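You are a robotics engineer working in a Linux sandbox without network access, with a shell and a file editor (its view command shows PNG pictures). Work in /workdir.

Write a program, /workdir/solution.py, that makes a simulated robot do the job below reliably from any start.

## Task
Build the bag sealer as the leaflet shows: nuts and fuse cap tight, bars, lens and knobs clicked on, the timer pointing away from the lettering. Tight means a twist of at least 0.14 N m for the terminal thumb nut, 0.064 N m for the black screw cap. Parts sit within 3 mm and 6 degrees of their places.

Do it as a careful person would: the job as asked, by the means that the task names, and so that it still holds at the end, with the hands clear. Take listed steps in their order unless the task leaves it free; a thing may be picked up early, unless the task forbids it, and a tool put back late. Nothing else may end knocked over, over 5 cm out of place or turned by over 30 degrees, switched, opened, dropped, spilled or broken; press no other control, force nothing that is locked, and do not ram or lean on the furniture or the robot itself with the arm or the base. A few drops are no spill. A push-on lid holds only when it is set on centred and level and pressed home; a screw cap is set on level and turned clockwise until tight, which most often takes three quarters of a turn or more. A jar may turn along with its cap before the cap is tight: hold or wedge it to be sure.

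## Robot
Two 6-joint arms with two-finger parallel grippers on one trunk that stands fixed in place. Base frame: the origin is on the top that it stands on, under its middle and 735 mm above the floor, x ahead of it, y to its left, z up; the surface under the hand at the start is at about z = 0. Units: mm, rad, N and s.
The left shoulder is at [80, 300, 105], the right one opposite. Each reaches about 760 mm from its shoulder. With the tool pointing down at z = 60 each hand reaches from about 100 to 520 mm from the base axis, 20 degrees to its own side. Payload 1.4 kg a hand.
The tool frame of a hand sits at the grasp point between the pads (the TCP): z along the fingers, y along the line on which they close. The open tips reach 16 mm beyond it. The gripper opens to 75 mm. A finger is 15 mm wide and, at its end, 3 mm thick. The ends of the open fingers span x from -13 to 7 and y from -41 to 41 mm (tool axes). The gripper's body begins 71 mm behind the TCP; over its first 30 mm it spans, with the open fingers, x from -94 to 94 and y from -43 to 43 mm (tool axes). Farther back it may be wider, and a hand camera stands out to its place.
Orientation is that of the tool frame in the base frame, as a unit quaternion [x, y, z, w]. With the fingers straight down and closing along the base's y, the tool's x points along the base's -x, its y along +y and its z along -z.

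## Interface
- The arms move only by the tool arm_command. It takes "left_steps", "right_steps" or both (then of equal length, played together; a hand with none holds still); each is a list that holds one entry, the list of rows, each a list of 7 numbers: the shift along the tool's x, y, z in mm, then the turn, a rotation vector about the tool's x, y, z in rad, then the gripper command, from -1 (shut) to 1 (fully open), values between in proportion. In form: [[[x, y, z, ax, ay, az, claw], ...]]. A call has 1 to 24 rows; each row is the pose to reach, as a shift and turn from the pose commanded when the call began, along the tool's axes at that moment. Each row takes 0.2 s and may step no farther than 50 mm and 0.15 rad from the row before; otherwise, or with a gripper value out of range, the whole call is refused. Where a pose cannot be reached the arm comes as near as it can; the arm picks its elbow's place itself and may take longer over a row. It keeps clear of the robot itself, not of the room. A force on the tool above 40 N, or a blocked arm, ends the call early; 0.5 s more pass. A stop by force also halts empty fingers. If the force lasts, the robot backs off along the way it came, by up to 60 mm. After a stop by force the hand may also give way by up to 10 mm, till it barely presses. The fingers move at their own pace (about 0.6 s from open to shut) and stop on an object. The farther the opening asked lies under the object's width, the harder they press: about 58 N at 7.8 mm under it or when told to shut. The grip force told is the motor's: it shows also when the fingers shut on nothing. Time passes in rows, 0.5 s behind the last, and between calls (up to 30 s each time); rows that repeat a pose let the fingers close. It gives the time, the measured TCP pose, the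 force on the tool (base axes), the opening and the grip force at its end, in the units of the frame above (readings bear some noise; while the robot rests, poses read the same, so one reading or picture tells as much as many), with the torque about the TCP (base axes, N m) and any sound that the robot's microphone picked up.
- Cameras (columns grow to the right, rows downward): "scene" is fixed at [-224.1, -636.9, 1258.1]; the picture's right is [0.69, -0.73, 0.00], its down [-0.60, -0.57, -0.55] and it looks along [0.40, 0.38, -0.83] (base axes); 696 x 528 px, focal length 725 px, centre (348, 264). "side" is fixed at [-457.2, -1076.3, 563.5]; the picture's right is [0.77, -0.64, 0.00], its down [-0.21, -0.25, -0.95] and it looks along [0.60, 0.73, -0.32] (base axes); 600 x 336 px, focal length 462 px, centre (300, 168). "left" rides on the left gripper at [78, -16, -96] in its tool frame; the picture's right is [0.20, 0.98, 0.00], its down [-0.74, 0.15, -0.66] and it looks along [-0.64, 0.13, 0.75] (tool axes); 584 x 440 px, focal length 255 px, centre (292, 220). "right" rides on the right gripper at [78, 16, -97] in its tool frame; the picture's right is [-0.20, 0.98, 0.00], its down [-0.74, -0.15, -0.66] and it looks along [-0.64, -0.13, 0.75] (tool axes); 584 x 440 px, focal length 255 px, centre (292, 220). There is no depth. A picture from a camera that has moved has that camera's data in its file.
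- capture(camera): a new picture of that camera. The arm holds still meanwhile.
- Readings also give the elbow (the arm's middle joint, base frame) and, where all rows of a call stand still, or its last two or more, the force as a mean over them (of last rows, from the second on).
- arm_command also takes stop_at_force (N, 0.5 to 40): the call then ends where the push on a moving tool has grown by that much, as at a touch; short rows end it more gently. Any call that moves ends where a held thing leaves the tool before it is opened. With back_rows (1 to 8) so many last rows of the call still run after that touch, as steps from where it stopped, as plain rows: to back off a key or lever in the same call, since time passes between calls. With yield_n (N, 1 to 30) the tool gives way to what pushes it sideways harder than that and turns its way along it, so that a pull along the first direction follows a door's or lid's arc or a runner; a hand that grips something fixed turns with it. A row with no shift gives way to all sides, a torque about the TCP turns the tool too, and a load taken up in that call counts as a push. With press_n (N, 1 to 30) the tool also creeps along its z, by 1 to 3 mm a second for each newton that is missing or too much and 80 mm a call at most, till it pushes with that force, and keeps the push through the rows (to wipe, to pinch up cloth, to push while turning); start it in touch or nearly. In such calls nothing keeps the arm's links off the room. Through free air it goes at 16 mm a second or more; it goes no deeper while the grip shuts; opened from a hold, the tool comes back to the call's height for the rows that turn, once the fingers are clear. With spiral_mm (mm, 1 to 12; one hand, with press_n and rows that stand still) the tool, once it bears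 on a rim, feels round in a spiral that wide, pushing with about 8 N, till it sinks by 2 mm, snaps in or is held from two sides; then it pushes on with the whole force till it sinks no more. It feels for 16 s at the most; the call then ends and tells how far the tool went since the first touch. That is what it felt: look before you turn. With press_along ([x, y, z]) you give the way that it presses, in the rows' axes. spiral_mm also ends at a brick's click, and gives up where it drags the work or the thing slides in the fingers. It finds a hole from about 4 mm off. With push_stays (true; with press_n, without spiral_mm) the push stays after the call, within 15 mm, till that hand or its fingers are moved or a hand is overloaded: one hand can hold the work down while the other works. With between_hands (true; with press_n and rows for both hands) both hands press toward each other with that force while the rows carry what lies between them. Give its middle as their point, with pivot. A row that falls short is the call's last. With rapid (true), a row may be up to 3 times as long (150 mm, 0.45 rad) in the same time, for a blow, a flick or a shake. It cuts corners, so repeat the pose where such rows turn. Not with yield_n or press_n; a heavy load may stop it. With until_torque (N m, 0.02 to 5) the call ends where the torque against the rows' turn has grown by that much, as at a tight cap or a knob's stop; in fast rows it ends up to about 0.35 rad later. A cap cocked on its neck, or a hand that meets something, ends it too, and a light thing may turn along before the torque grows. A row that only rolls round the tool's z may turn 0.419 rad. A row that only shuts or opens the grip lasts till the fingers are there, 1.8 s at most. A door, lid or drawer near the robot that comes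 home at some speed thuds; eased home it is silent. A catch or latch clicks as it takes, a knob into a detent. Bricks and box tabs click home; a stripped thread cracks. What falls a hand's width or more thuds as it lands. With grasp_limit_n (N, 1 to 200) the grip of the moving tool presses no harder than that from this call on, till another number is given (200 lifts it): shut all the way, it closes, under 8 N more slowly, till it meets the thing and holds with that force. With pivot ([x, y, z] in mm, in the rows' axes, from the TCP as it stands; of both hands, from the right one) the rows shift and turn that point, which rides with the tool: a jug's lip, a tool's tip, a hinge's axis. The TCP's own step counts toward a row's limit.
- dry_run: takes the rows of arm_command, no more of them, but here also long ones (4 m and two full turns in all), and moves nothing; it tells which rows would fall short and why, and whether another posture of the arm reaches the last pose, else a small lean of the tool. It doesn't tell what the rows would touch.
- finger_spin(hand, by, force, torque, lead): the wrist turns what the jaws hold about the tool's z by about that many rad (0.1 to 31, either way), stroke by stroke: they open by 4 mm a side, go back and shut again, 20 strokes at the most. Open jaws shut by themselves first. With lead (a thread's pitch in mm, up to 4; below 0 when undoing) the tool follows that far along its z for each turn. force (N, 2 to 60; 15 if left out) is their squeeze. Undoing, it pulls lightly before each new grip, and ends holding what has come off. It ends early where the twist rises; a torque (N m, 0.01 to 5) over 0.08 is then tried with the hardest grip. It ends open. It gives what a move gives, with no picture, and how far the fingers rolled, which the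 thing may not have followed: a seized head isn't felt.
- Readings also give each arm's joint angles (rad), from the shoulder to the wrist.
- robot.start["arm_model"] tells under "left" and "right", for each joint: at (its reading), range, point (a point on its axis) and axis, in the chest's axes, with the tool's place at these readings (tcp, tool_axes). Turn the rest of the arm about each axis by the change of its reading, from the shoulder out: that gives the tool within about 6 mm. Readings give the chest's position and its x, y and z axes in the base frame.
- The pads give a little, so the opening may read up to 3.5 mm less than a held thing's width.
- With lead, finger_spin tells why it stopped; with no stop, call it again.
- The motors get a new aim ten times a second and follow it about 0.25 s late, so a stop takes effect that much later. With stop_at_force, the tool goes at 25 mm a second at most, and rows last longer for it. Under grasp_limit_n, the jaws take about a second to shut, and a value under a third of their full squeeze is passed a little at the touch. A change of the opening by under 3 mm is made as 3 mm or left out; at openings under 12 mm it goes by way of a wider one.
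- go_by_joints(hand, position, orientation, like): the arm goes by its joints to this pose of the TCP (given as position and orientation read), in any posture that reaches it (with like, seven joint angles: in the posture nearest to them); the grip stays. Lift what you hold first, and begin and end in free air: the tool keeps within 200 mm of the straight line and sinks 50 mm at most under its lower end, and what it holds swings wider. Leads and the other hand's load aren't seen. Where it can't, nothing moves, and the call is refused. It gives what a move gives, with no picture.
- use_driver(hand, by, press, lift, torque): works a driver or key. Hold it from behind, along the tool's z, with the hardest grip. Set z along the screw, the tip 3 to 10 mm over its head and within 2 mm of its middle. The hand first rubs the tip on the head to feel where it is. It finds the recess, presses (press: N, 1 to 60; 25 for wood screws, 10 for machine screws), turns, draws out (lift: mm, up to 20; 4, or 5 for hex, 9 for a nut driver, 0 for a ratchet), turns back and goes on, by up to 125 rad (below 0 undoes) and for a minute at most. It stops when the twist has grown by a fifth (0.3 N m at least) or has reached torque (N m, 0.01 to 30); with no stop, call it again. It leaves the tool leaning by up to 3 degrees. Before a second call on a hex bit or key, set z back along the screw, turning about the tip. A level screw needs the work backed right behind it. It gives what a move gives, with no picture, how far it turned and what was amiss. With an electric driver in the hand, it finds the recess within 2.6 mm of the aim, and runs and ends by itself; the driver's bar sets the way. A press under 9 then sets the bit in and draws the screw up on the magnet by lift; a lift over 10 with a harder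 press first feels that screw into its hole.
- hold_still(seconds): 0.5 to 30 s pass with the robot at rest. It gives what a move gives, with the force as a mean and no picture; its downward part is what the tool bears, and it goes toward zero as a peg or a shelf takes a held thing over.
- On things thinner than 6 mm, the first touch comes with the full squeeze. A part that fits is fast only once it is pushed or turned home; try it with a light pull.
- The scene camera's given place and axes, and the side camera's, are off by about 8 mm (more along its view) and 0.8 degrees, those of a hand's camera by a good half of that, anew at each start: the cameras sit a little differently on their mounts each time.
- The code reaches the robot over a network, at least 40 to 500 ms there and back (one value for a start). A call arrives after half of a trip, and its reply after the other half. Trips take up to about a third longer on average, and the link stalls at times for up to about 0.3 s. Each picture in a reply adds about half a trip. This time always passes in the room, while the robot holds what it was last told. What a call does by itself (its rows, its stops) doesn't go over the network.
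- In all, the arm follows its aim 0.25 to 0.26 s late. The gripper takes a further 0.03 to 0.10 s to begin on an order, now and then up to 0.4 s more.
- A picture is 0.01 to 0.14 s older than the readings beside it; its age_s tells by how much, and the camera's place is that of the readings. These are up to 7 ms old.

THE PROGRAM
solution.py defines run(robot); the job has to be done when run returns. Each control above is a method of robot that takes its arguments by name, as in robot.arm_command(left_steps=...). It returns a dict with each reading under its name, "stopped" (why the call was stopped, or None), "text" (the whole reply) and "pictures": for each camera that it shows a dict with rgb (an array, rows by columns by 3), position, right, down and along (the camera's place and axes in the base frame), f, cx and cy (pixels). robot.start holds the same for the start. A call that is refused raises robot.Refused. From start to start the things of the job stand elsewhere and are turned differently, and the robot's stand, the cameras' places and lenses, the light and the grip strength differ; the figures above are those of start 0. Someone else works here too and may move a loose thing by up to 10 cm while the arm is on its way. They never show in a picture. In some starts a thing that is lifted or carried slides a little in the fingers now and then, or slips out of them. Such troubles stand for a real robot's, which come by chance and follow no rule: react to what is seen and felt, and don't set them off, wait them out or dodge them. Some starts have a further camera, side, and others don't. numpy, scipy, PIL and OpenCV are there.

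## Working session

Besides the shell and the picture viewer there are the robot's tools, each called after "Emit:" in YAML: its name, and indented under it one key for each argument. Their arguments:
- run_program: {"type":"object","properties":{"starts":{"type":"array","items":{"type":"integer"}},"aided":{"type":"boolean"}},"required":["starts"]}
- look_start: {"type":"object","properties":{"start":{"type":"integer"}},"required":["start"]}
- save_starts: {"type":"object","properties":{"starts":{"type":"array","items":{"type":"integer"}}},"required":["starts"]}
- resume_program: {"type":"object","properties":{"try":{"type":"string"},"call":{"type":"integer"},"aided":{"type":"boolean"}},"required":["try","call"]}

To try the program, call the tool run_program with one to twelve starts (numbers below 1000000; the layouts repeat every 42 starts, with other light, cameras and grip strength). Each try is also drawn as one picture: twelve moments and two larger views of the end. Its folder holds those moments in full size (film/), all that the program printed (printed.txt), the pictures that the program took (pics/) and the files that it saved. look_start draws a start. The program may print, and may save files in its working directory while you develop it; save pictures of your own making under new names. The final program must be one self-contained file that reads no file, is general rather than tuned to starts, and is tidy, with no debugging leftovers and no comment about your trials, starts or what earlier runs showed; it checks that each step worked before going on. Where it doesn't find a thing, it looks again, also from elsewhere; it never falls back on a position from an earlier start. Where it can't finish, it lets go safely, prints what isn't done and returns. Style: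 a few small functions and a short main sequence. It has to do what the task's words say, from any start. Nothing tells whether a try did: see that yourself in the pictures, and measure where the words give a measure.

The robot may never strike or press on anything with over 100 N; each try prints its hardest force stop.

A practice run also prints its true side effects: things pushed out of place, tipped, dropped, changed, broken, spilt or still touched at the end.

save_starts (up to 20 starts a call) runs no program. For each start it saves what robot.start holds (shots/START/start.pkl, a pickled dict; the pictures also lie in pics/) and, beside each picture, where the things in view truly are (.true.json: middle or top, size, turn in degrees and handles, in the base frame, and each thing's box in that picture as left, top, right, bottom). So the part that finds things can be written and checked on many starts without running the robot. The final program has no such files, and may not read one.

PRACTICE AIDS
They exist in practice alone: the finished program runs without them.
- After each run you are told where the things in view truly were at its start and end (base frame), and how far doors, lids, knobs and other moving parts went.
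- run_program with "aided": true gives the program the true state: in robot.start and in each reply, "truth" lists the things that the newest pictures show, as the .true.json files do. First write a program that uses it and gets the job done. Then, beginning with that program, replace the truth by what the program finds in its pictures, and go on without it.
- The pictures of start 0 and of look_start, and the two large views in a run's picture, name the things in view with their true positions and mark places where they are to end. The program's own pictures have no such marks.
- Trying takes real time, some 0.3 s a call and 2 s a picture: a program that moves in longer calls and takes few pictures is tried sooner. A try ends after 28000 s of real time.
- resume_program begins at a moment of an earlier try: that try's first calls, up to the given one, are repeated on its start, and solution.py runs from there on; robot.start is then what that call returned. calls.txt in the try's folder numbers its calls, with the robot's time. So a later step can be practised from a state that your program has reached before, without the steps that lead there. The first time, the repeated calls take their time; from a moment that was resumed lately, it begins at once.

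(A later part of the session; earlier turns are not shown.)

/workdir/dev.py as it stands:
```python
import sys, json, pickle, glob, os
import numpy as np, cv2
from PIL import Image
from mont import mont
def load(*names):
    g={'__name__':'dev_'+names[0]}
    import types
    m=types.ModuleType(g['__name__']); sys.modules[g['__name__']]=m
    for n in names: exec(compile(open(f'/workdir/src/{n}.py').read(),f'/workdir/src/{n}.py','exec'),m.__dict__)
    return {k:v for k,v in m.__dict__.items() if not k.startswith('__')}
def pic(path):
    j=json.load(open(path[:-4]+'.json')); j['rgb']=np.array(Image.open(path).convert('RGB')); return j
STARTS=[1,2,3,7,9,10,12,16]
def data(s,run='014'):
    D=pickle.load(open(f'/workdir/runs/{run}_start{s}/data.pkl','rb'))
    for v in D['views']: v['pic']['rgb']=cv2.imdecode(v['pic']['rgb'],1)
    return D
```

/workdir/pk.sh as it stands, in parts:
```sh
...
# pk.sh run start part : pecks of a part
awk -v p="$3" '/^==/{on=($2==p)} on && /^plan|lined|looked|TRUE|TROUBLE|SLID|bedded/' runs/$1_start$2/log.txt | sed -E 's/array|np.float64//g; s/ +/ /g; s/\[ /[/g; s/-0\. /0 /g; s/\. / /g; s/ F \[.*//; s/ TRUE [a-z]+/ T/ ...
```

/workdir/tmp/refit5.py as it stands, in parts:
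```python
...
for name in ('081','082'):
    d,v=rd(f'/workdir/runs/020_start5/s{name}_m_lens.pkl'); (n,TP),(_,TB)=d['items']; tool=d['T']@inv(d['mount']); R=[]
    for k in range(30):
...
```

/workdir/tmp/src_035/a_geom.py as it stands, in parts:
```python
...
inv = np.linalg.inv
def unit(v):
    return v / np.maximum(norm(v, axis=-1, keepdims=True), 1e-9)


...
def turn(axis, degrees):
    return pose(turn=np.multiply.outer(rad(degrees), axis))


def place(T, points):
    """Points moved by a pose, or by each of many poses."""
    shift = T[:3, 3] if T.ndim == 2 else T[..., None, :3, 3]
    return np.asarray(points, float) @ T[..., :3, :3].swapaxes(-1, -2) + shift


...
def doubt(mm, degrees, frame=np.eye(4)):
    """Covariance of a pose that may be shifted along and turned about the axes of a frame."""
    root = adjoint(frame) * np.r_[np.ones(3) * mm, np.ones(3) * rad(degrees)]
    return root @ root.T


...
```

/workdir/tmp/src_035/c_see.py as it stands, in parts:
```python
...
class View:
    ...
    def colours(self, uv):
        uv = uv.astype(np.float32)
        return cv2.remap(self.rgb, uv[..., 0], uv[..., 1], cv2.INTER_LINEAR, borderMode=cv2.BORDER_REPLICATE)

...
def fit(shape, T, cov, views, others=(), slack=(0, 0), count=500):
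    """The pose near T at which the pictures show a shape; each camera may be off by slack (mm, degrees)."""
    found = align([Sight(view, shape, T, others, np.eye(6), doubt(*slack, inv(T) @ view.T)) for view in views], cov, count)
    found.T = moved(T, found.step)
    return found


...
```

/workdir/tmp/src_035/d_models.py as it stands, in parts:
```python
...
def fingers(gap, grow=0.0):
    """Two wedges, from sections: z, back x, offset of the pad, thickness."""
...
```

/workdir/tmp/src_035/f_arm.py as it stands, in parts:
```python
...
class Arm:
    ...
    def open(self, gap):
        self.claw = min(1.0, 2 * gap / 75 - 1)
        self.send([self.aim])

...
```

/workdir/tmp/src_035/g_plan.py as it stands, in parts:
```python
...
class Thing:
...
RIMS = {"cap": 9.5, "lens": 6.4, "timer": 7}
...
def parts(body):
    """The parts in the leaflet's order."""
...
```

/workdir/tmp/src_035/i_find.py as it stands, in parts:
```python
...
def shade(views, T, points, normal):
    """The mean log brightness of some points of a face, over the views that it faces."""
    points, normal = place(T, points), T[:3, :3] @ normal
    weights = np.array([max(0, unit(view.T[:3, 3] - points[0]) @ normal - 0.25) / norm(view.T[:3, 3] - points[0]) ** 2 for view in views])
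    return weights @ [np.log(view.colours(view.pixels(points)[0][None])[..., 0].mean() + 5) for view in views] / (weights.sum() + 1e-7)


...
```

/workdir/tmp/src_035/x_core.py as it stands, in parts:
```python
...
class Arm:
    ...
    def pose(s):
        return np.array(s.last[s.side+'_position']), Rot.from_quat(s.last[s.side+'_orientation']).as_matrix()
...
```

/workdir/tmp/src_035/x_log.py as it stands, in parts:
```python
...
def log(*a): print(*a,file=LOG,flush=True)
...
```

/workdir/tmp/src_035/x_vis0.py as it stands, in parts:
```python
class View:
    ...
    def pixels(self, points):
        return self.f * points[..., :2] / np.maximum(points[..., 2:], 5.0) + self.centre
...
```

View /workdir/tmp/m.png

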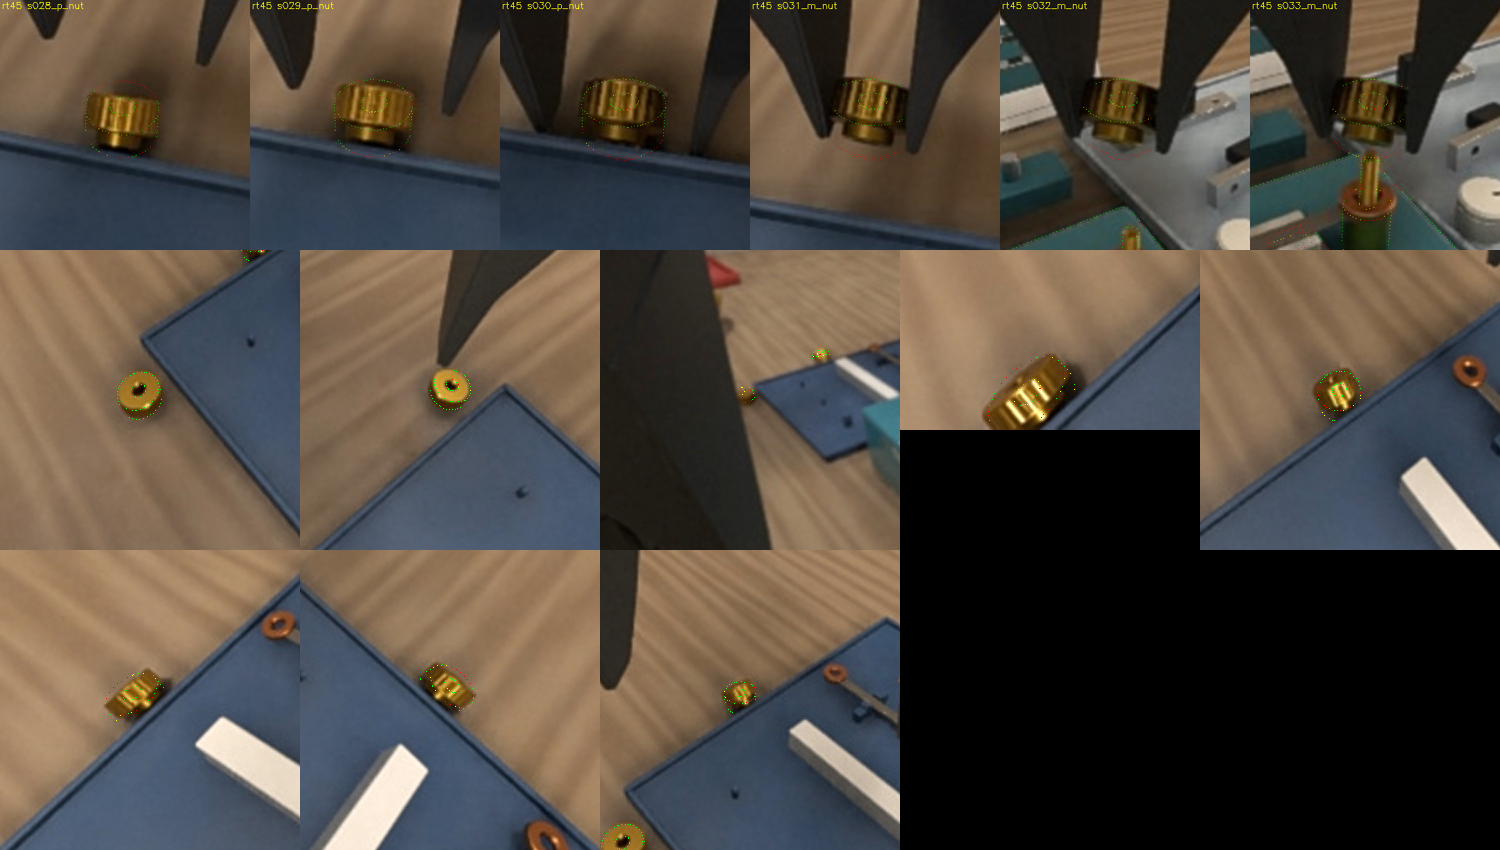

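```bash
cd /workdir; g(){ awk -v p=$2 '/^==/{on=($2==p)} on' runs/035_start$1/log.txt | awk '/^plan|lined|looked|TRUE|TROUBLE|SLID|RES lens|bore lens|down lens|gap.*width|inspect/' | sed -E 's/array|np.float64//g; s/ +/ /g; s/\[ /[/g; s/-0\. /0 /g; s/\. / /g; s/ F \[.*//; s/ TRUE [a-z]+/ T/; s/[()]//g; s/ take.*contact//' | awk '/lined|^plan|TROUBLE|RES/{printf "\n"} {printf "%s |",$0} END{print ""}' | cut -c1-190 | awk '/lined/{k++; if(k>1) next} /plan/{k=0} {print}'; }; grep -m3 -E 'RES lens|bore lens|down lens' runs/035_start51/log.txt; g 51 lens; echo; grep -m3 -E 'RES lens|bore lens|down lens' runs/035_start52/log.txt; g 52 lens; grep -E '^    timer' runs/035_start66/log.txt | head -20
```

```text
      bore lens [-0.   7.6]
      down lens True 0.9 1.0  0.67 0.66
RES lens [ 185.1 -220.7    7.8] [-6.9 -1.7 -0.2] tilt 90/90 True

plan lens right [0 0 9] tilt 97.5 inset 11 | bore lens [0 -31.4] | gap 14.9 width 15.5 34.5 | T [387.5, 48.1, -56.1], 90, -126.0 |
plan lens right [0 0 9] tilt 52.5 inset 13 | bore lens [0 -12.9] | gap 14.6 width 15.5 36.6 | T [-94.3, 81.8, -0.1], 180, 145.0 |
plan lens left [0 0 9] tilt -7.5 inset 11 | bore lens [0 -8.2] | gap 14.9 width 15.5 35.0 |
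 lined [0.9 0.2 15 ] tilt 2.2 | looked [1 0.1 10 ] tilt 0.8 | T [-1.8, -0.8, 8.9], 180, 119.0 |
TROUBLE the lens does not go in | bore lens [0 -10.4] | down lens True 2.5 3.1 0.74 0.73 |
RES lens [280.1 158.2 70.3] [-3.9 -0.8 0.3] tilt 0/180 True |
plan lens left [0 0 9] tilt 7.5 inset 11 | bore lens [0 -5.8] | gap 14.6 width 15.5 34.9 |
 lined [-0.1 0.7 15.6] tilt 1.2 | looked [-0.1 0.4 12.9] tilt 0.6 | T [0.3, 1 , 8.9], 178, -91.0 |
TROUBLE the lens does not go in | bore lens [0 -3.6] | down lens True 1.8 3.3 0.76 0.76 |
RES lens [282.4 160 70.3] [-2.6 -1 0.3] tilt 0/180 True |
plan lens left [0 0 9] tilt -22.5 inset 11 | bore lens [0 37.2] |
plan lens right [0 0 9] tilt -135.0 inset 13 |
TROUBLE the lens is not where it was |
RES lens NOT FOUND [[285.0, 161.0, 70.0]] |
TROUBLE the lens is not to be seen | bore lens [0 -19.2] | down lens True 4.5 3.3 0.75 0.75 |
RES lens [281.1 159.5 70.3] [-3.9 -1.5 0.3] tilt 0/180 True |
plan lens left [0 0 9] tilt 22.5 inset 11 | bore lens [0 14.7] |
plan lens right [0 0 9] tilt -127.5 inset 13 |
TROUBLE the lens is not where it was | bore lens [0 -10.3] | down lens True 3.0 3.8 0.75 0.73 |
RES lens [280.8 159.7 70.3] [-4.2 -1.3 0.3] tilt 0/180 True |
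plan lens left [0 0 9] tilt -7.5 inset 11 | bore lens [0 -18.5] | gap 14.9 width 15.5 36.7 |
 lined [0.5 -0.1 14.3] tilt 1.2 | looked [0.6 0 10.1] tilt 0.6 | T [-1.8, -0.8, 8.9], 179, 119.0 |
TROUBLE the lens does not go in |

      bore lens [-0. -2.]
      down lens True 3.7 2.9  0.79 0.78
RES lens [ 345.  -502.3    8.3] [ -4.  -12.3   0.3] tilt 0/180 True

plan lens right [0 0 9] tilt -7.5 inset 11 | bore lens [0 -14.1] | gap 14.7 width 15.5 34.1 |
 lined [0.6 0.2 14.7] tilt 1.4 | looked [0.1 0.9 10.5] tilt 0.2 | T [-0.5, -2.3, 8.9], 179, -60.0 |
TROUBLE the lens does not go in | bore lens [0 7.8] | down lens True 1.2 2.6 0.72 0.72 |
RES lens [342.1 -498.4 8.3] [-6.9 -9.4 0.3] tilt 180/180 True |
plan lens right [0 0 9] tilt -142.5 inset 13 | bore lens [68.9 0 ] | gap 14.9 width 15.5 36.2 | T [319.5, -35.6, -56.1], 90, 50.0 |
plan lens right [0 0 9] tilt 75.0 inset 13 | bore lens [0 -13.7] | gap 14.7 width 15.5 38.9 | T [133.2, 16.3, -0.1], 0, 94.0 |
plan lens left [0 0 9] tilt -22.5 inset 11 | bore lens [0 6.] |
plan lens right [0 0 9] tilt -127.5 inset 13 | bore lens [-36.2 0 ] |
plan lens right [0 0 9] tilt 7.5 inset 11 | bore lens [0 -51.2] | gap 14.7 width 15.5 34.1 |
 lined [0.1 0.4 14.1] tilt 1.3 | looked [-0.1 0.2 1.8] tilt 0.1 | T [-1.1, -0.1, 1.9], 5, 107.0 | T [-1.1, -0.1, -0.1], 0, 106.0 |
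    timer 0.30 6 0.30 bur 0.00 [333.4 165.   22. ] 89
    timer 0.22 8 0.22 bur 0.03 [ 308.3 -354.9   12.5] 8
    timer 0.37 14 0.37 bur 0.00 [ 386.5 -321.1   22.8] 105
    timer 0.06 5 0.06 bur 0.00 [ 358.3 -577.1   13.7] 91
    timer 0.09 7 0.09 bur 0.02 [ 420.3 -546.8   11.2] 111
    timer 0.19 5 0.19 bur 0.00 [  50.9 -190.4   19.1] 60
    timer 0.19 8 0.19 bur 0.00 [ 269.8 -543.3   16.4] 101
    timer 0.09 6 0.09 bur 0.00 [ 316.4 -550.    13.8] 12
    timer 0.15 3 0.15 bur 0.00 [ 317.5 -599.5   21.3] 90
    timer 0.30 12 0.30 bur 0.00 [333.4 165.   22. ] 89
    timer 0.26 14 0.26 bur 0.00 [ 463.4 -357.2   20.4] 18
    timer 0.21 16 0.21 bur 0.30 [331.1 368.1  12.1] 8
    timer 0.27 18 0.27 bur 0.31 [334.  264.9  15.6] 120
    timer 0.28 16 0.28 bur 0.00 [ 308.3 -354.9   12.4] 5
    timer 0.37 26 0.37 bur 0.00 [ 386.5 -321.1   22.7] 105
    timer -0.77 16 -0.77 bur 1.00 [ 36.  -17.1   7.8] 9
    timer 0.06 10 0.06 bur 0.00 [ 362.9 -577.5    9.8] 12
    timer 0.21 14 0.21 bur 0.05 [ 463.  -295.8   20.8] 20
    timer 0.04 6 0.04 bur 0.00 [ 346.4 -594.3   11.1] 6
    timer 0.08 14 0.08 bur 0.00 [ 121.  -195.4    8.7] 6
```

```bash
cd /workdir; cat src/c_see.py
```

```text
# ---------------------------------------------------------------- colours

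TABLE = np.array([130.0, 106.0, 80.0])
# darkest tone, lightest tone and tolerance, under a light that shows the table top as TABLE
TONES = np.array([
    [50, 40, 28, 200, 168, 130, 7],
    [22, 40, 42, 100, 172, 184, 9],
    [8, 8, 8, 80, 78, 76, 7],
    [25, 24, 22, 255, 252, 248, 16],
    [26, 17, 3, 245, 190, 65, 13],
    [65, 61, 55, 265, 255, 238, 8],
    [22, 28, 38, 100, 122, 150, 7],
    [65, 66, 65, 215, 220, 220, 7],
    [27, 18, 8, 210, 150, 88, 7],
    [60, 33, 15, 255, 172, 102, 12],
    [28, 13, 1, 240, 138, 28, 12],
    [22, 3, 2, 215, 62, 52, 12],
    [55, 50, 42, 245, 230, 204, 7]], np.float32)
WOOD, TEAL, BLACK, STEEL, BRASS, WHITE, BLUE, GREY, TAN, COPPER, ORANGE, RED, CREAM = range(len(TONES))


def mismatch(rgb, colour):
    """How far pixels are from a colour, in units of its tolerance."""
    tone = TONES[colour]
    span, rest = tone[..., 3:6] - tone[..., :3], rgb - tone[..., :3]
    share = np.clip((rest * span).sum(-1) / (span * span).sum(-1), 0, 1)
    return norm(rest - share[..., None] * span, axis=-1) / tone[..., 6] * 160 / (rgb.max(-1) + 40)


def likeness(rgb, colour):
    return 1 / (1 + (mismatch(rgb, colour) / 1.6) ** 4)


def table_tone(rgb):
    """The colour of the wood in a picture, if it shows enough of it."""
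    pixels = rgb[::4, ::4].reshape(-1, 3).astype(float)
    red, green, blue = np.log(pixels + 12).T
    wood = (abs(red - green - 0.24) < 0.14) & (abs(blue - green + 0.32) < 0.18)
    return [np.median(pixels[wood], 0)] if wood.mean() > 0.1 else []


# ---------------------------------------------------------------- fitting shapes to pictures

class View:
    """A picture, the pose of its camera, and the things that stand before the lens."""

    def __init__(self, picture, gain, T, near=()):
        self.rgb = cv2.GaussianBlur(picture["rgb"].astype(np.float32), (0, 0), 0.6) * gain.astype(np.float32)
        self.f, self.centre = picture["f"], np.array([picture["cx"], picture["cy"]]) - 0.5
        self.size = np.array(self.rgb.shape[1::-1]) * [1, 0.76]
        self.T, self.near = T, list(near)

    def pixels(self, points):
        """The pixels of points in the base frame, and whether the picture takes them in."""
        C = place(inv(self.T), points)
        uv = self.f * C[..., :2] / np.maximum(C[..., 2:], 5.0) + self.centre
        return uv, (C[..., 2] > 20) & (uv > 3).all(-1) & (uv < self.size - 4).all(-1)

    def colours(self, uv):
        uv = uv.astype(np.float32)
        return cv2.remap(self.rgb, uv[..., 0], uv[..., 1], cv2.INTER_LINEAR, borderMode=cv2.BORDER_REPLICATE)

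    def cast(self, things, points):
        """What the camera sees toward each point: how many mm beyond it, and in which colour."""
        eye = self.T[:3, 3]
        first, colour = np.full(len(points), np.inf), np.full(len(points), WOOD)
        for shape, T in things + [(shape, self.T @ U) for shape, U in self.near]:
            share, solid = shape.cast(place(inv(T), eye), place(inv(T), points))
            colour = np.where(share < first, shape.colours[solid], colour)
            first = np.minimum(first, share)
        return (first - 1) * norm(points - eye, axis=1), colour


def outline(view, shape, T, count):
    """Points on the edges that face the camera, but for those of broad faces seen at a graze, which act as mirrors."""
    eye = inv(T)[:3] @ view.T[:, 3]
    a, b = shape.points[shape.ends.T]
    facing = ((eye - a)[:, None] * shape.normals).sum(2) > 0
    edge = np.flatnonzero((facing[:, 0] != facing[:, 1]) | (facing.all(1) & shape.crease))
    a, b = a[edge], b[edge]
    sight = (a + b) / 2 - eye
    length = view.f * norm(np.cross(b - a, sight), axis=1) / (sight * sight).sum(1)
    total = np.cumsum(length)
    spacing = max(1.5, total[-1] / count)
    marks = np.arange(spacing / 2, total[-1], spacing)
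    k = np.searchsorted(total, marks)
    edge, points = edge[k], a[k] + (b - a)[k] * ((total[k] - marks) / length[k])[:, None]
    slant = (unit(eye - points)[:, None] * shape.normals[edge]).sum(2)
    shown = view.pixels(place(T, points))[1] & ~(shape.broad[edge] & (slant > 0) & (slant < 0.2)).any(1)
    return edge[shown], place(T, points[shown])


class Edges:
    """The visible edge points of a shape, and where across each the picture shows an edge of that kind."""

    def __init__(self, view, shape, T, others, reach, count):
        edge, points = outline(view, shape, T, count)
        sight = points - view.T[:3, 3]
        along = np.diff(shape.points[shape.ends[edge]], axis=1)[:, 0] @ T[:3, :3].T
        out = unit(np.cross(along, sight))
        out *= np.where((out * (shape.normals[edge].sum(1) @ T[:3, :3].T)).sum(1) < 0, -1, 1)[:, None]
        pixel = sight @ view.T[:3, 2:3] / view.f
        things = [(shape, T), *others]
        clear = view.cast(things, points)[0] > -0.7
        beyond, behind = view.cast(things, points + 1.5 * pixel * out)
        keep = clear & (beyond > -8)
        self.edge, self.points, pixel, out = edge[keep], points[keep], pixel[keep], out[keep]
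        self.offset = self.weight = np.zeros((0, 1))
        across = out @ view.T[:3, :2]
        self.slope = out / pixel / norm(across, axis=1, keepdims=True)
        if len(out):
            inside = shape.colours[shape.owner[self.edge]]
            head_on = (unit(sight[keep] @ T[:3, :3])[:, None] * shape.normals[self.edge]).sum(2).min(1) < -0.9
            self.search(view, unit(across), inside, behind[keep], head_on & (inside == BRASS), reach)

    def search(self, view, across, inside, outside, glares, reach):
        steps = np.arange(-reach - 2, reach + 2.1, 0.5)
        line = view.pixels(self.points)[0][:, None] + steps[:, None] * across[:, None]
        aside = (across[:, ::-1] * [1, -1])[:, None]
        rgb = sum(view.colours(line + k * aside) for k in (-0.8, 0, 0.8)) / 3
        change = norm(rgb[:, 2:] - rgb[:, :-2], axis=2)[:, 2:-2]
        before, here, after = change[:, :-2], change[:, 1:-1], change[:, 2:]
        offset = steps[4:-4] + 0.25 * (before - after) / np.minimum(before - 2 * here + after, -1e-6)
        strength = np.clip(here / (rgb[:, 4:-4].mean(2) + 25) / 0.12, 0, 1) ** 1.5 * ((here >= before) & (here > after))
        mirror = (inside == STEEL) & (outside != STEEL)
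        wrong = mismatch(rgb, np.where(mirror, outside, inside)[:, None])
        wrong[glares] = np.minimum(wrong, np.maximum(200 - rgb[..., :2].min(2), 0) / 15)[glares]
        inner, outer = wrong[:, :-8], wrong[:, 8:]
        inner, outer = np.where(mirror[:, None], (outer, inner), (inner, outer))
        border = np.clip(1.6 * (outer - inner) / (outer + 1), 0, 1)
        crease = 0.5 / (1 + (np.maximum(inner, outer) / 2.5) ** 4)
        weight = strength * np.where((inside == outside)[:, None], crease, np.maximum(border, 0.2 * crease))
        best = np.argsort(-weight + 1e-3 * abs(steps[4:-4]), axis=1)[:, :8]
        self.offset, self.weight = np.take_along_axis(offset, best, 1), np.take_along_axis(weight, best, 1)

    def pull(self, shift, blur):
        """Where each point should lie, given its present shift in pixels, and how sure that is."""
        weight = self.weight * np.exp(-0.5 * (np.clip((self.offset - shift[:, None]) / blur, -9, 9)) ** 2)
        total = weight.sum(1)
        return (weight * self.offset).sum(1) / (total + 1e-12), total / (total + 0.2)


@dataclass
class Sight:
    """A shape in a picture. H tells how the numbers sought move it; it may also be off by slack."""
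    view: View
    shape: Shape
    T: np.ndarray
    others: list
    H: np.ndarray
    slack: np.ndarray


@dataclass
class Fit:
    """The step found and the share of edge points that bear it out: for all sights together, and for each."""
    step: np.ndarray
    support: float
    steps: np.ndarray = None
    supports: list = None
    T: np.ndarray = None


def align(sights, cov, count=500, blur=20.0, mean=None):
    """The step of the numbers sought that lays the shapes' edges on those of the pictures, from coarse to fine."""
    mean = np.zeros(len(cov)) if mean is None else mean
    steps, eye = np.zeros((len(sights), 6)), np.eye(6)
    blur = np.clip(max(image_doubt(s.shape, s.T, s.H @ cov @ s.H.T + s.slack, s.view) for s in sights), 1.0, blur)
    while True:
        poses = [moved(s.T, step) for s, step in zip(sights, steps)]
        edges = [Edges(s.view, s.shape, T, s.others, int(2.5 * blur) + 1, count) for s, T in zip(sights, poses)]
        slopes = [np.c_[e.slope @ s.T[:3, :3], np.cross(e.points - T[:3, 3], e.slope) @ s.T[:3, :3]]
                  for s, e, T in zip(sights, edges, poses)]
        start, last = steps.copy(), blur < 1.5
        for blur in np.geomspace(blur, max(0.8, blur / 2.5), 7):
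            terms, sure = [], []
            for s, e, J, step, base in zip(sights, edges, slopes, steps, start):
                target, weight = e.pull(J @ (step - base), blur)
                sure.append(weight)
                weighted = J.T * weight / max(1.0, blur) ** 2
                terms.append(np.linalg.solve(eye + weighted @ J @ s.slack, weighted @ np.c_[J, target + J @ base]))
            common = np.linalg.solve(np.eye(len(cov)) + cov @ sum(s.H.T @ t[:, :6] @ s.H for s, t in zip(sights, terms)),
                                     mean + cov @ sum(s.H.T @ t[:, 6] for s, t in zip(sights, terms)))
            steps = np.array([s.H @ common + s.slack @ (t[:, 6] - t[:, :6] @ s.H @ common) for s, t in zip(sights, terms)])
        if last:
            support = lambda weights: weights.sum() / (len(weights) + 5)
            return Fit(common, support(np.concatenate(sure)), steps, [support(weights) for weights in sure])


def fit(shape, T, cov, views, others=(), slack=(0, 0), count=500):
    """The pose near T at which the pictures show a shape; each camera may be off by slack (mm, degrees)."""
    found = align([Sight(view, shape, T, others, np.eye(6), doubt(*slack, inv(T) @ view.T)) for view in views], cov, count)
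    found.T = moved(T, found.step)
    return found


def image_doubt(shape, T, cov, view):
    """By about how many pixels a pose's doubt moves the shape in a picture."""
    points = shape.points[view.pixels(place(T, shape.points))[1]][::7]
    if not len(points):
        return 0.0
    values, vectors = np.linalg.eigh(cov)
    roots = (vectors * np.sqrt(np.abs(values))).T
    here = view.pixels(place(T, points))[0]
    shifts = np.array([view.pixels(place(moved(T, root), points))[0] - here for root in roots])
    return np.sqrt(np.median((shifts ** 2).sum((0, 2))) / 2)
```

```bash
cd /workdir; cat sn.py | head -30; ls runs/035_start51/*lens.pkl | sed 's#runs/035_start51/##g; s/_lens.pkl//' | tr '\n' ' ' | cut -c1-900; echo; ls runs/035_start52/*lens.pkl | sed 's#runs/035_start52/##g; s/_lens.pkl//' | tr '\n' ' '
```

```text
import sys; sys.path.insert(0,'/workdir')
from dev import *
globals().update(load('a_geom','c_see','d_models','x_dev'))
def show(f,w=110,scale=2,plain=False):
    d=pickle.load(open(f,'rb')); rgb=cv2.imdecode(d['rgb'],1)[...,::-1]
    v=View(dict(rgb=rgb,f=254.9,cx=292,cy=220),np.ones(3),d['T'],[(fingers(d['gap'],.7),inv(d['mount']))]); v.rgb=rgb.astype(np.float32)
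    items=[(SHAPES.get(n) or body_shape(),T) for n,T in d['items']]
    sh,T=items[0]; c=place(T,(sh.points.min(0)+sh.points.max(0))/2)
    im=draw(v,[] if plain else items,scale,around(v,c,w),others=items); cv2.putText(im,f.split('/')[-2][-4:]+' '+f.split('/')[-1][:-4],(2,12),0,.45,(255,255,0)); return im
if __name__=='__main__':
    import argparse
    a=argparse.ArgumentParser(); a.add_argument('f',nargs='+'); a.add_argument('-c',type=int,default=4); a.add_argument('-w',type=int,default=100); a.add_argument('-s',type=int,default=2); a.add_argument('-p',action='store_true')
    a=a.parse_args(); mont([show(f,a.w,a.s,a.p) for f in a.f],a.c)
s099_p s100_p s101_p s102_m s103_m s104_p s105_p s106_p s107_m s108_m s109_p s110_p s111_p s112_m s113_m s114_m s115_m s116_m s117_m s118_m s119_m s120_m s121_m s122_m s123_m s124_m s125_m s126_m s127_m s128_m s129_m s130_m s131_m s132_m s133_m s134_m s135_m s136_m s137_m s138_m s139_m s140_m s141_m s142_m s143_p s144_p s145_p s146_m s147_m s148_m s149_m s150_m s151_m s152_m s153_m s154_m s155_m s156_m s157_m s158_m s159_m s160_m s161_m s162_m s163_m s164_m s165_m s166_m s167_m s168_m s169_m s170_m s171_m s172_m s173_m s174_m s175_m s176_m s177_m s178_m s179_m s180_m s181_p s182_p s183_p s184_p s185_p s186_p s187_p s188_p s189_p s190_m s191_m s192_m s193_m s194_m s195_m s196_m s197_m s198_m s199_m s200_m s201_m s202_m s203_m s204_m s205_m s206_m s207_m s208_m s209_m s210_m s211_m s212_m s213_m s214_m s215_m s216_m s217_m s218_m s219_m s220_m 

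s121_p s122_p s123_p s124_m s125_m s126_m s127_m s128_m s129_m s130_m s131_m s132_m s133_m s134_m s135_m s136_m s137_m s138_m s139_m s140_m s141_m s142_m s143_m s144_m s145_m s146_m s147_m s148_m s149_m s150_m s151_m s152_m s153_m s154_m s155_m s156_m s157_m s158_m s159_m s160_m s161_m s162_m s163_m s164_m s165_m s166_m s167_m s168_p s169_p s170_p s171_m s172_m s173_p s174_p s175_p s176_m s177_m s178_p s179_p s180_p s181_p s182_p s183_p s184_p s185_m s186_m s187_m s188_m s189_m 
```

```bash
cd /workdir; a=runs/035_start51; b=runs/035_start52; python3 sn.py $a/s099* $a/s10[0125678]* $a/s11[0123]* $a/s14[4]* $a/s18[2]* $b/s12[1234]* $b/s169* $b/s17[14]* $b/s179* $b/s18[13]* -w 40 -s 3 -c 6 -p
```

```text
(no output)
```

View /workdir/tmp/m.png

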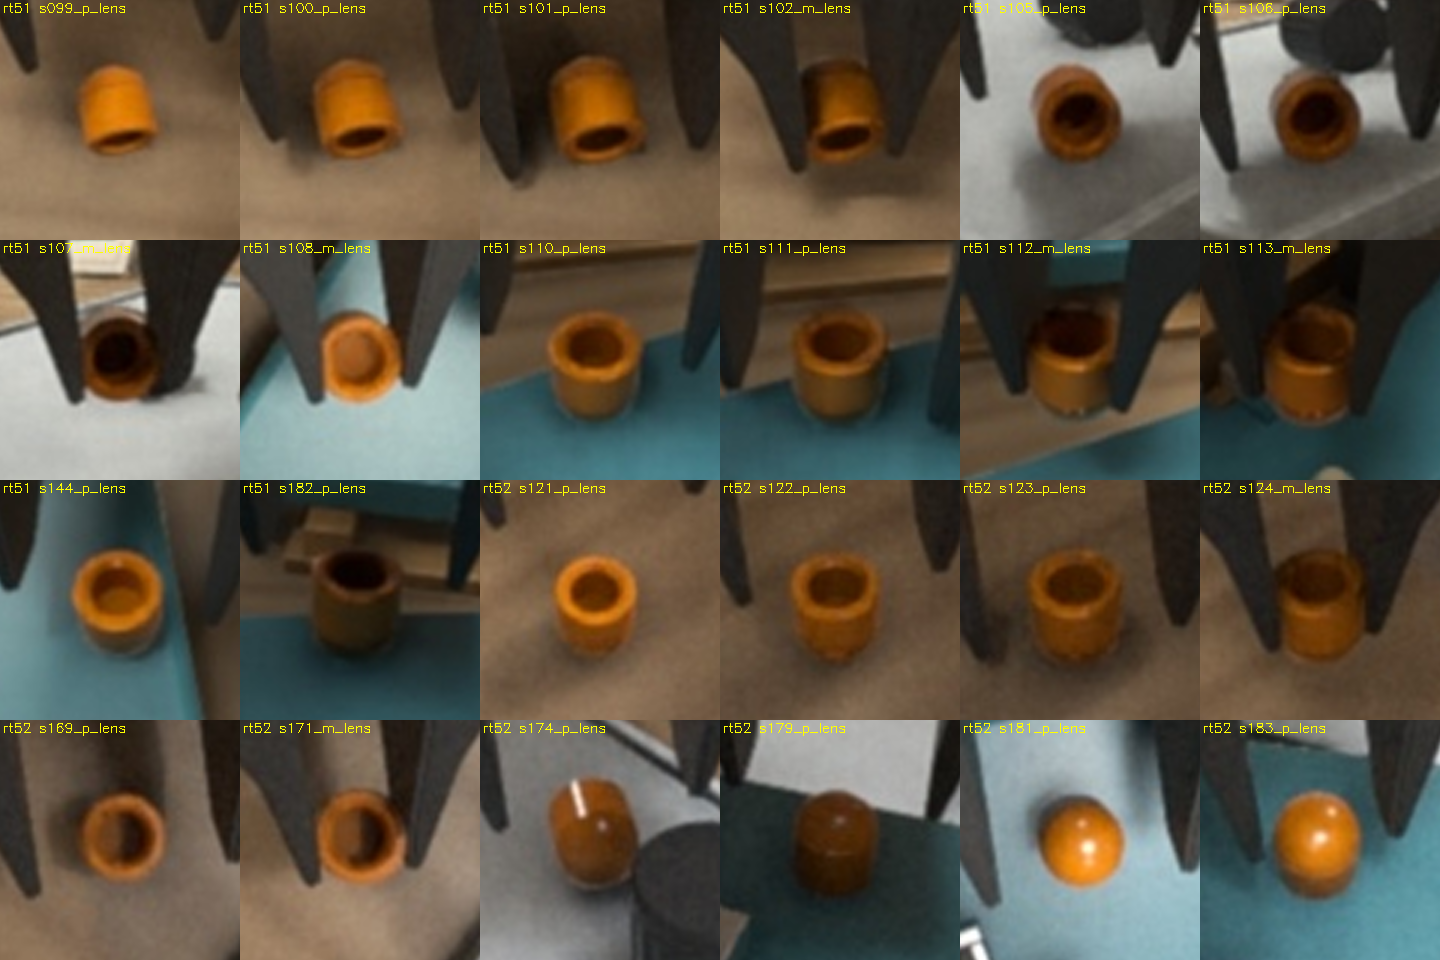

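```bash
cd /workdir/tmp; cat sv.py | head -40; cat > t20.py <<'E'
from sv import *
import glob,multiprocessing,sys
def view_of(f):
    d=pickle.load(open(f,'rb')); rgb=cv2.imdecode(d['rgb'],1)[...,::-1]
    v=View(dict(rgb=rgb,f=254.9,cx=292,cy=220),np.ones(3),d['T'],[(fingers(d['gap'],.7),inv(d['mount']))]); v.rgb=rgb.astype(np.float32)
    return v,d['items'][0]
PARTS={p.name:p for p in parts(Thing('body',None,np.eye(4)))}
def one(f):
    v,(name,T)=view_of(f); p=PARTS[name]; mid=pose(p.middle); out=[]
    for U in (T,T@pose(2*p.middle)@turn(X,180)):
        F=fit(p.shape,U,doubt(2,3,mid),[v],[],(0,0),300)
        ring=RIMS[name]*turn(Z,np.arange(0,360,30))[:,:3,0]
        r,m=(shade([v],F.T,s*ring,-Z) for s in (1,.35))
        out+=[F.support,(r-m)*(r>0),unit(v.T[:3,3]-F.T[:3,3])@-F.T[:3,2]]
    return f,name,out
if __name__=='__main__':
    fs=[f for n in ('lens','cap','timer') for f in sorted(glob.glob('../runs/03[045]_start*/s*_p_%s.pkl'%n))]
    print(len(fs))
    with multiprocessing.Pool(2) as P: R=P.map(one,fs)
    pickle.dump(R,open('t20.pkl','wb'))
E
OMP_NUM_THREADS=1 python3 t20.py; cat > t21.py <<'E'
import pickle,numpy as np,re
R=pickle.load(open('t20.pkl','rb'))
for name in ('lens','cap','timer'):
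    A=[(f,o) for f,n,o in R if n==name]
    print(name,len(A))
    for f,o in A:
        s0,d0,c0,s1,d1,c1=o
        if s1>s0-0.01 and name=='lens' or d1-0.15>0.05+(d0-.15)*(c0>.25) and c1>.25 or (name=='lens' and (c0>.25)): print('  ',re.sub(r'../runs/|_start|_p_.*','',f),'sup %.2f %.2f dark %5.2f %5.2f face %.2f'%(s0,s1,d0,d1,c0))
E
python3 t21.py | head -110
```

```text
"""load a survey dump as a Cell"""
import sys,os; sys.path.insert(0,'/workdir'); sys.path.insert(0,'/workdir/tmp')
from dev import *
import time,types
os.makedirs('/tmp/scratch',exist_ok=True); _d=os.getcwd(); os.chdir('/tmp/scratch')
G=load('a_geom','b_kin','c_see','d_models','e_cal','f_arm','g_plan','h_cell','i_find','j_move','k_main','x_log','x_truth','x_dev'); os.chdir(_d)
globals().update(G); M=sys.modules['dev_a_geom']
def verbose(on=True): M.log=print if on else (lambda *a:None)
verbose(False)
def survey(run,s,n=1):
    D=pickle.load(open(f'/workdir/runs/{run}_start{s}/survey{n}.pkl','rb'))
    robot=types.SimpleNamespace(start=pickle.load(open(f'/workdir/shots/{s%42}/start.pkl','rb')))
    c=Cell(robot)
    for a,(fl,m) in zip(c.arms,D['arms']): a.flaws,a.mount=fl,m
    for j,T,m,side in D['views']:
        rgb=cv2.imdecode(j,1)[...,::-1]; v=View(dict(rgb=rgb,f=254.9,cx=292,cy=220),np.ones(3),T,[(fingers(75,.7),inv(m))]); v.rgb=rgb.astype(np.float32)/.8; v.arm=c.arms[side=='right']; c.views.append(v)
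    c.body.T=D['body']; c.rest.T=D['rest']
    for t,T in zip(c.trays,D['trays']): t.T=T
    c.obstacles.append(Thing('leaflet',LEAFLET,D['leaflet']))
    for p,(done,T) in zip(c.parts,D['parts']): p.done,p.T=done,T
    c.truth=D['truth']; c.P={p.name:p for p in c.parts}
    return c
447
lens 137
   03551/s099 sup 0.72 0.63 dark  0.00  0.37 face -0.45
   03551/s100 sup 0.71 0.62 dark  0.00  0.91 face -0.49
   03551/s101 sup 0.64 0.60 dark  0.00  1.08 face -0.53
   03551/s104 sup 0.75 0.66 dark  0.00  0.72 face -0.86
   03551/s105 sup 0.74 0.65 dark  0.00  0.80 face -0.93
   03551/s106 sup 0.72 0.63 dark  0.00  0.94 face -0.95
   03551/s109 sup 0.74 0.69 dark  0.00  0.76 face -0.84
   03551/s110 sup 0.70 0.67 dark  0.00  0.72 face -0.81
   03551/s111 sup 0.67 0.68 dark  0.00  0.65 face -0.75
   03551/s143 sup 0.73 0.66 dark  0.00  0.65 face -0.92
   03551/s144 sup 0.73 0.66 dark  0.00  0.52 face -0.91
   03551/s145 sup 0.73 0.64 dark  0.00  0.52 face -0.91
   03551/s181 sup 0.61 0.65 dark  0.00  0.95 face -0.73
   03551/s182 sup 0.61 0.50 dark  0.00  1.37 face -0.66
   03551/s183 sup 0.21 0.46 dark -0.42  0.00 face 0.98
   03551/s184 sup 0.69 0.63 dark  0.00  0.44 face -0.98
   03551/s185 sup 0.72 0.66 dark  0.00  0.34 face -0.97
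   03551/s186 sup 0.25 0.55 dark -0.36  0.00 face 0.97
   03551/s187 sup 0.71 0.66 dark  0.00  0.67 face -0.84
   03551/s188 sup 0.70 0.66 dark  0.00  0.68 face -0.80
   03551/s189 sup 0.69 0.68 dark  0.00  0.71 face -0.79
   03552/s121 sup 0.73 0.70 dark  0.00  0.81 face -0.84
   03552/s122 sup 0.70 0.68 dark  0.00  0.68 face -0.78
   03552/s123 sup 0.75 0.71 dark  0.00  0.63 face -0.75
   03552/s168 sup 0.66 0.70 dark  0.93  0.00 face 1.00
   03552/s169 sup 0.45 0.52 dark  0.06  0.00 face 1.00
   03552/s170 sup 0.59 0.61 dark  0.47  0.00 face 0.99
   03552/s180 sup 0.50 0.70 dark -0.18  0.00 face 0.97
   03552/s181 sup 0.48 0.72 dark -0.21  0.00 face 0.93
cap 213
   03013/s116 sup 0.49 0.53 dark  0.00  0.21 face -0.87
   03024/s138 sup 0.55 0.49 dark  0.00  0.45 face -0.84
   03025/s126 sup 0.63 0.62 dark  0.00  0.93 face -0.85
   03025/s127 sup 0.61 0.64 dark  0.00  0.94 face -0.92
   03025/s139 sup 0.47 0.42 dark  0.00  0.47 face -0.98
   03025/s142 sup 0.50 0.48 dark  0.00  0.46 face -0.93
   03025/s143 sup 0.50 0.47 dark  0.00  0.46 face -0.98
   03028/s112 sup 0.62 0.59 dark  0.00  0.33 face -0.93
   03028/s114 sup 0.56 0.46 dark  0.00  0.25 face -0.98
   03430/s184 sup 0.59 0.54 dark  0.00  0.31 face -0.89
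   03430/s185 sup 0.56 0.55 dark  0.00  0.29 face -0.90
   03434/s124 sup 0.37 0.42 dark  0.00  0.34 face -0.95
   03434/s125 sup 0.23 0.29 dark  0.00  0.70 face -0.96
   03435/s115 sup 0.55 0.54 dark  0.00  0.29 face -0.90
   03437/s130 sup 0.63 0.65 dark  0.00  1.43 face -0.88
   03437/s131 sup 0.59 0.63 dark  0.00  1.32 face -0.93
   03439/s130 sup 0.29 0.26 dark  0.00  0.20 face -0.95
   03440/s112 sup 0.69 0.72 dark  0.00  1.16 face -0.90
   03440/s113 sup 0.62 0.67 dark  0.00  1.31 face -0.94
   03549/s123 sup 0.42 0.39 dark  0.00  0.28 face -0.94
   03549/s125 sup 0.32 0.29 dark  0.00  0.22 face -0.98
timer 97
```

```bash
cd /workdir; python3 sn.py runs/030_start13/s116* runs/030_start24/s138* runs/030_start25/s1{26,39,42}* runs/030_start28/s112* runs/034_start30/s184* runs/034_start34/s125* runs/034_start35/s115* runs/034_start37/s130* runs/034_start39/s130* runs/035_start49/s123* -w 55 -s 2 -c 6 -p; cd tmp; python3 - <<'E'
import pickle,numpy as np
np.set_printoptions(precision=2,suppress=True,linewidth=200)
R=pickle.load(open('t20.pkl','rb'))
for name in ('lens','cap','timer'):
    A=np.array([o for f,n,o in R if n==name and not(name=='lens' and ('start51' in f or 'start52' in f))])
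    print(name,'own face seen',np.sort(A[A[:,2]>.25,1]))
    x=A[A[:,5]>.25,4]; print(name,'other face seen',len(x),np.percentile(x,[0,10,50,80,90,97,100]), 'neither',((A[:,2]<.25)&(A[:,5]<.25)).sum())
E
```

```text
lens own face seen []
lens other face seen 100 [-0.33 -0.26 -0.16 -0.11 -0.06  0.    0.11] neither 0
cap own face seen [-0.94 -0.3  -0.12 -0.07 -0.06 -0.06 -0.05 -0.05 -0.05 -0.05 -0.05 -0.05 -0.05 -0.04 -0.04 -0.04 -0.04 -0.03 -0.03 -0.02 -0.01 -0.01 -0.01 -0.01  0.02  0.02  0.05  0.06  0.16  0.21  0.38  0.4   0.46
  0.49  0.52  0.57  0.64  0.69  0.69  0.76  0.87  0.89  0.9   0.93  0.99  1.01  1.02  1.04  1.04  1.05  1.1   1.21  1.25  1.45]
cap other face seen 158 [-0.29 -0.07 -0.01  0.1   0.29  0.93  1.43] neither 1
timer own face seen []
timer other face seen 97 [-0.12 -0.05  0.    0.05  0.07  0.09  0.12] neither 0
```

View /workdir/tmp/m.png

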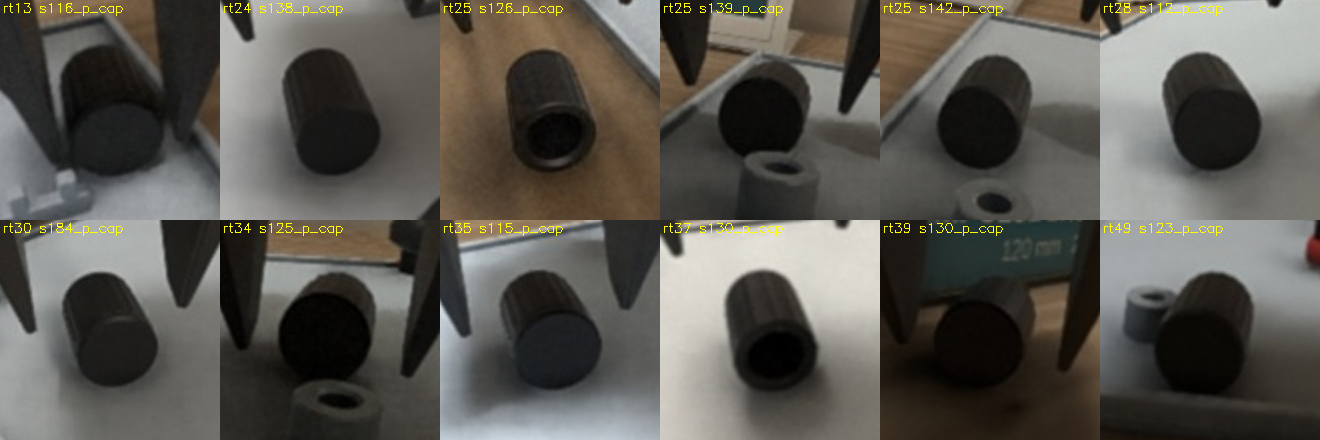

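```bash
cd /workdir/tmp; cat > t22.py <<'E'
from t20 import *
def two(f):
    v,(name,T)=view_of(f); p=PARTS[name]; mid=pose(p.middle); out=[]
    for U in (T,T@pose(2*p.middle)@turn(X,180)):
        F=fit(p.shape,U,doubt(2,3,mid),[v],[],(0,0),300)
        c=unit(v.T[:3,3]-F.T[:3,3])@-F.T[:3,2]
        ring=RIMS[name]*turn(Z,np.arange(0,360,15))[:,:3,0]
        L=np.log(v.colours(v.pixels(place(F.T,np.multiply.outer([1,.55,.3],ring)))[0])[...,0]+5)
        if c>.25: out+=[c,np.median(L[0])-np.median(L[1:]),np.median(L[0])-np.percentile(L[1:],30),np.percentile(L[0],35)-np.percentile(L[1:],35),np.median(L[0]-L[1]),len(out)==0 and U is T]
    return f,name,out
if __name__=='__main__':
    fs=[f for n in ('lens','cap','timer') for f in sorted(glob.glob('../runs/03[045]_start*/s*_p_%s.pkl'%n))]
    with multiprocessing.Pool(2) as P: R=P.map(two,fs)
    pickle.dump(R,open('t22.pkl','wb'))
    np.set_printoptions(precision=2,suppress=True,linewidth=250)
    for name in ('lens','cap','timer'):
        A=np.array([o[:6] for f,n,o in R if n==name and o])
        for k in (1,2,3,4): print(name,k,np.histogram(np.clip(A[:,k],-.19,.79),np.arange(-.2,.81,.05))[0])
E
OMP_NUM_THREADS=1 python3 t22.py; echo "bins from -0.2 step .05"
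```

```text
lens 1 [56 38 13  4  1  0  1  0  0  0  1  2  0  1  1  4  4  2  1  8]
lens 2 [33 33 29 10  5  1  2  0  0  0  0  0  1  0  0  2  1  3  5 12]
lens 3 [78 22  8  4  0  1  0  0  0  0  0  1  1  1  2  1  4  3  2  9]
lens 4 [39 49 13  9  1  1  0  1  0  0  1  0  0  2  5  1  5  2  3  5]
cap 1 [ 0  5 16 92 49 15  2  0  1  0  0  0  1  2  0  1  1  1  1 25]
cap 2 [ 0  0  6 57 77 30  6  3  0  0  1  0  0  0  0  0  1  1  1 29]
cap 3 [ 3  9 40 87 32  7  1  1  0  0  0  0  0  0  1  2  0  0  2 27]
cap 4 [ 0  0 14 97 55 11  0  2  0  0  1  0  1  1  1  1  0  2  1 25]
timer 1 [ 0  0  0 52 44  1  0  0  0  0  0  0  0  0  0  0  0  0  0  0]
timer 2 [ 0  0  0 18 69 10  0  0  0  0  0  0  0  0  0  0  0  0  0  0]
timer 3 [ 2  6  4 55 30  0  0  0  0  0  0  0  0  0  0  0  0  0  0  0]
timer 4 [ 0  0  0 42 54  0  1  0  0  0  0  0  0  0  0  0  0  0  0  0]
bins from -0.2 step .05
```

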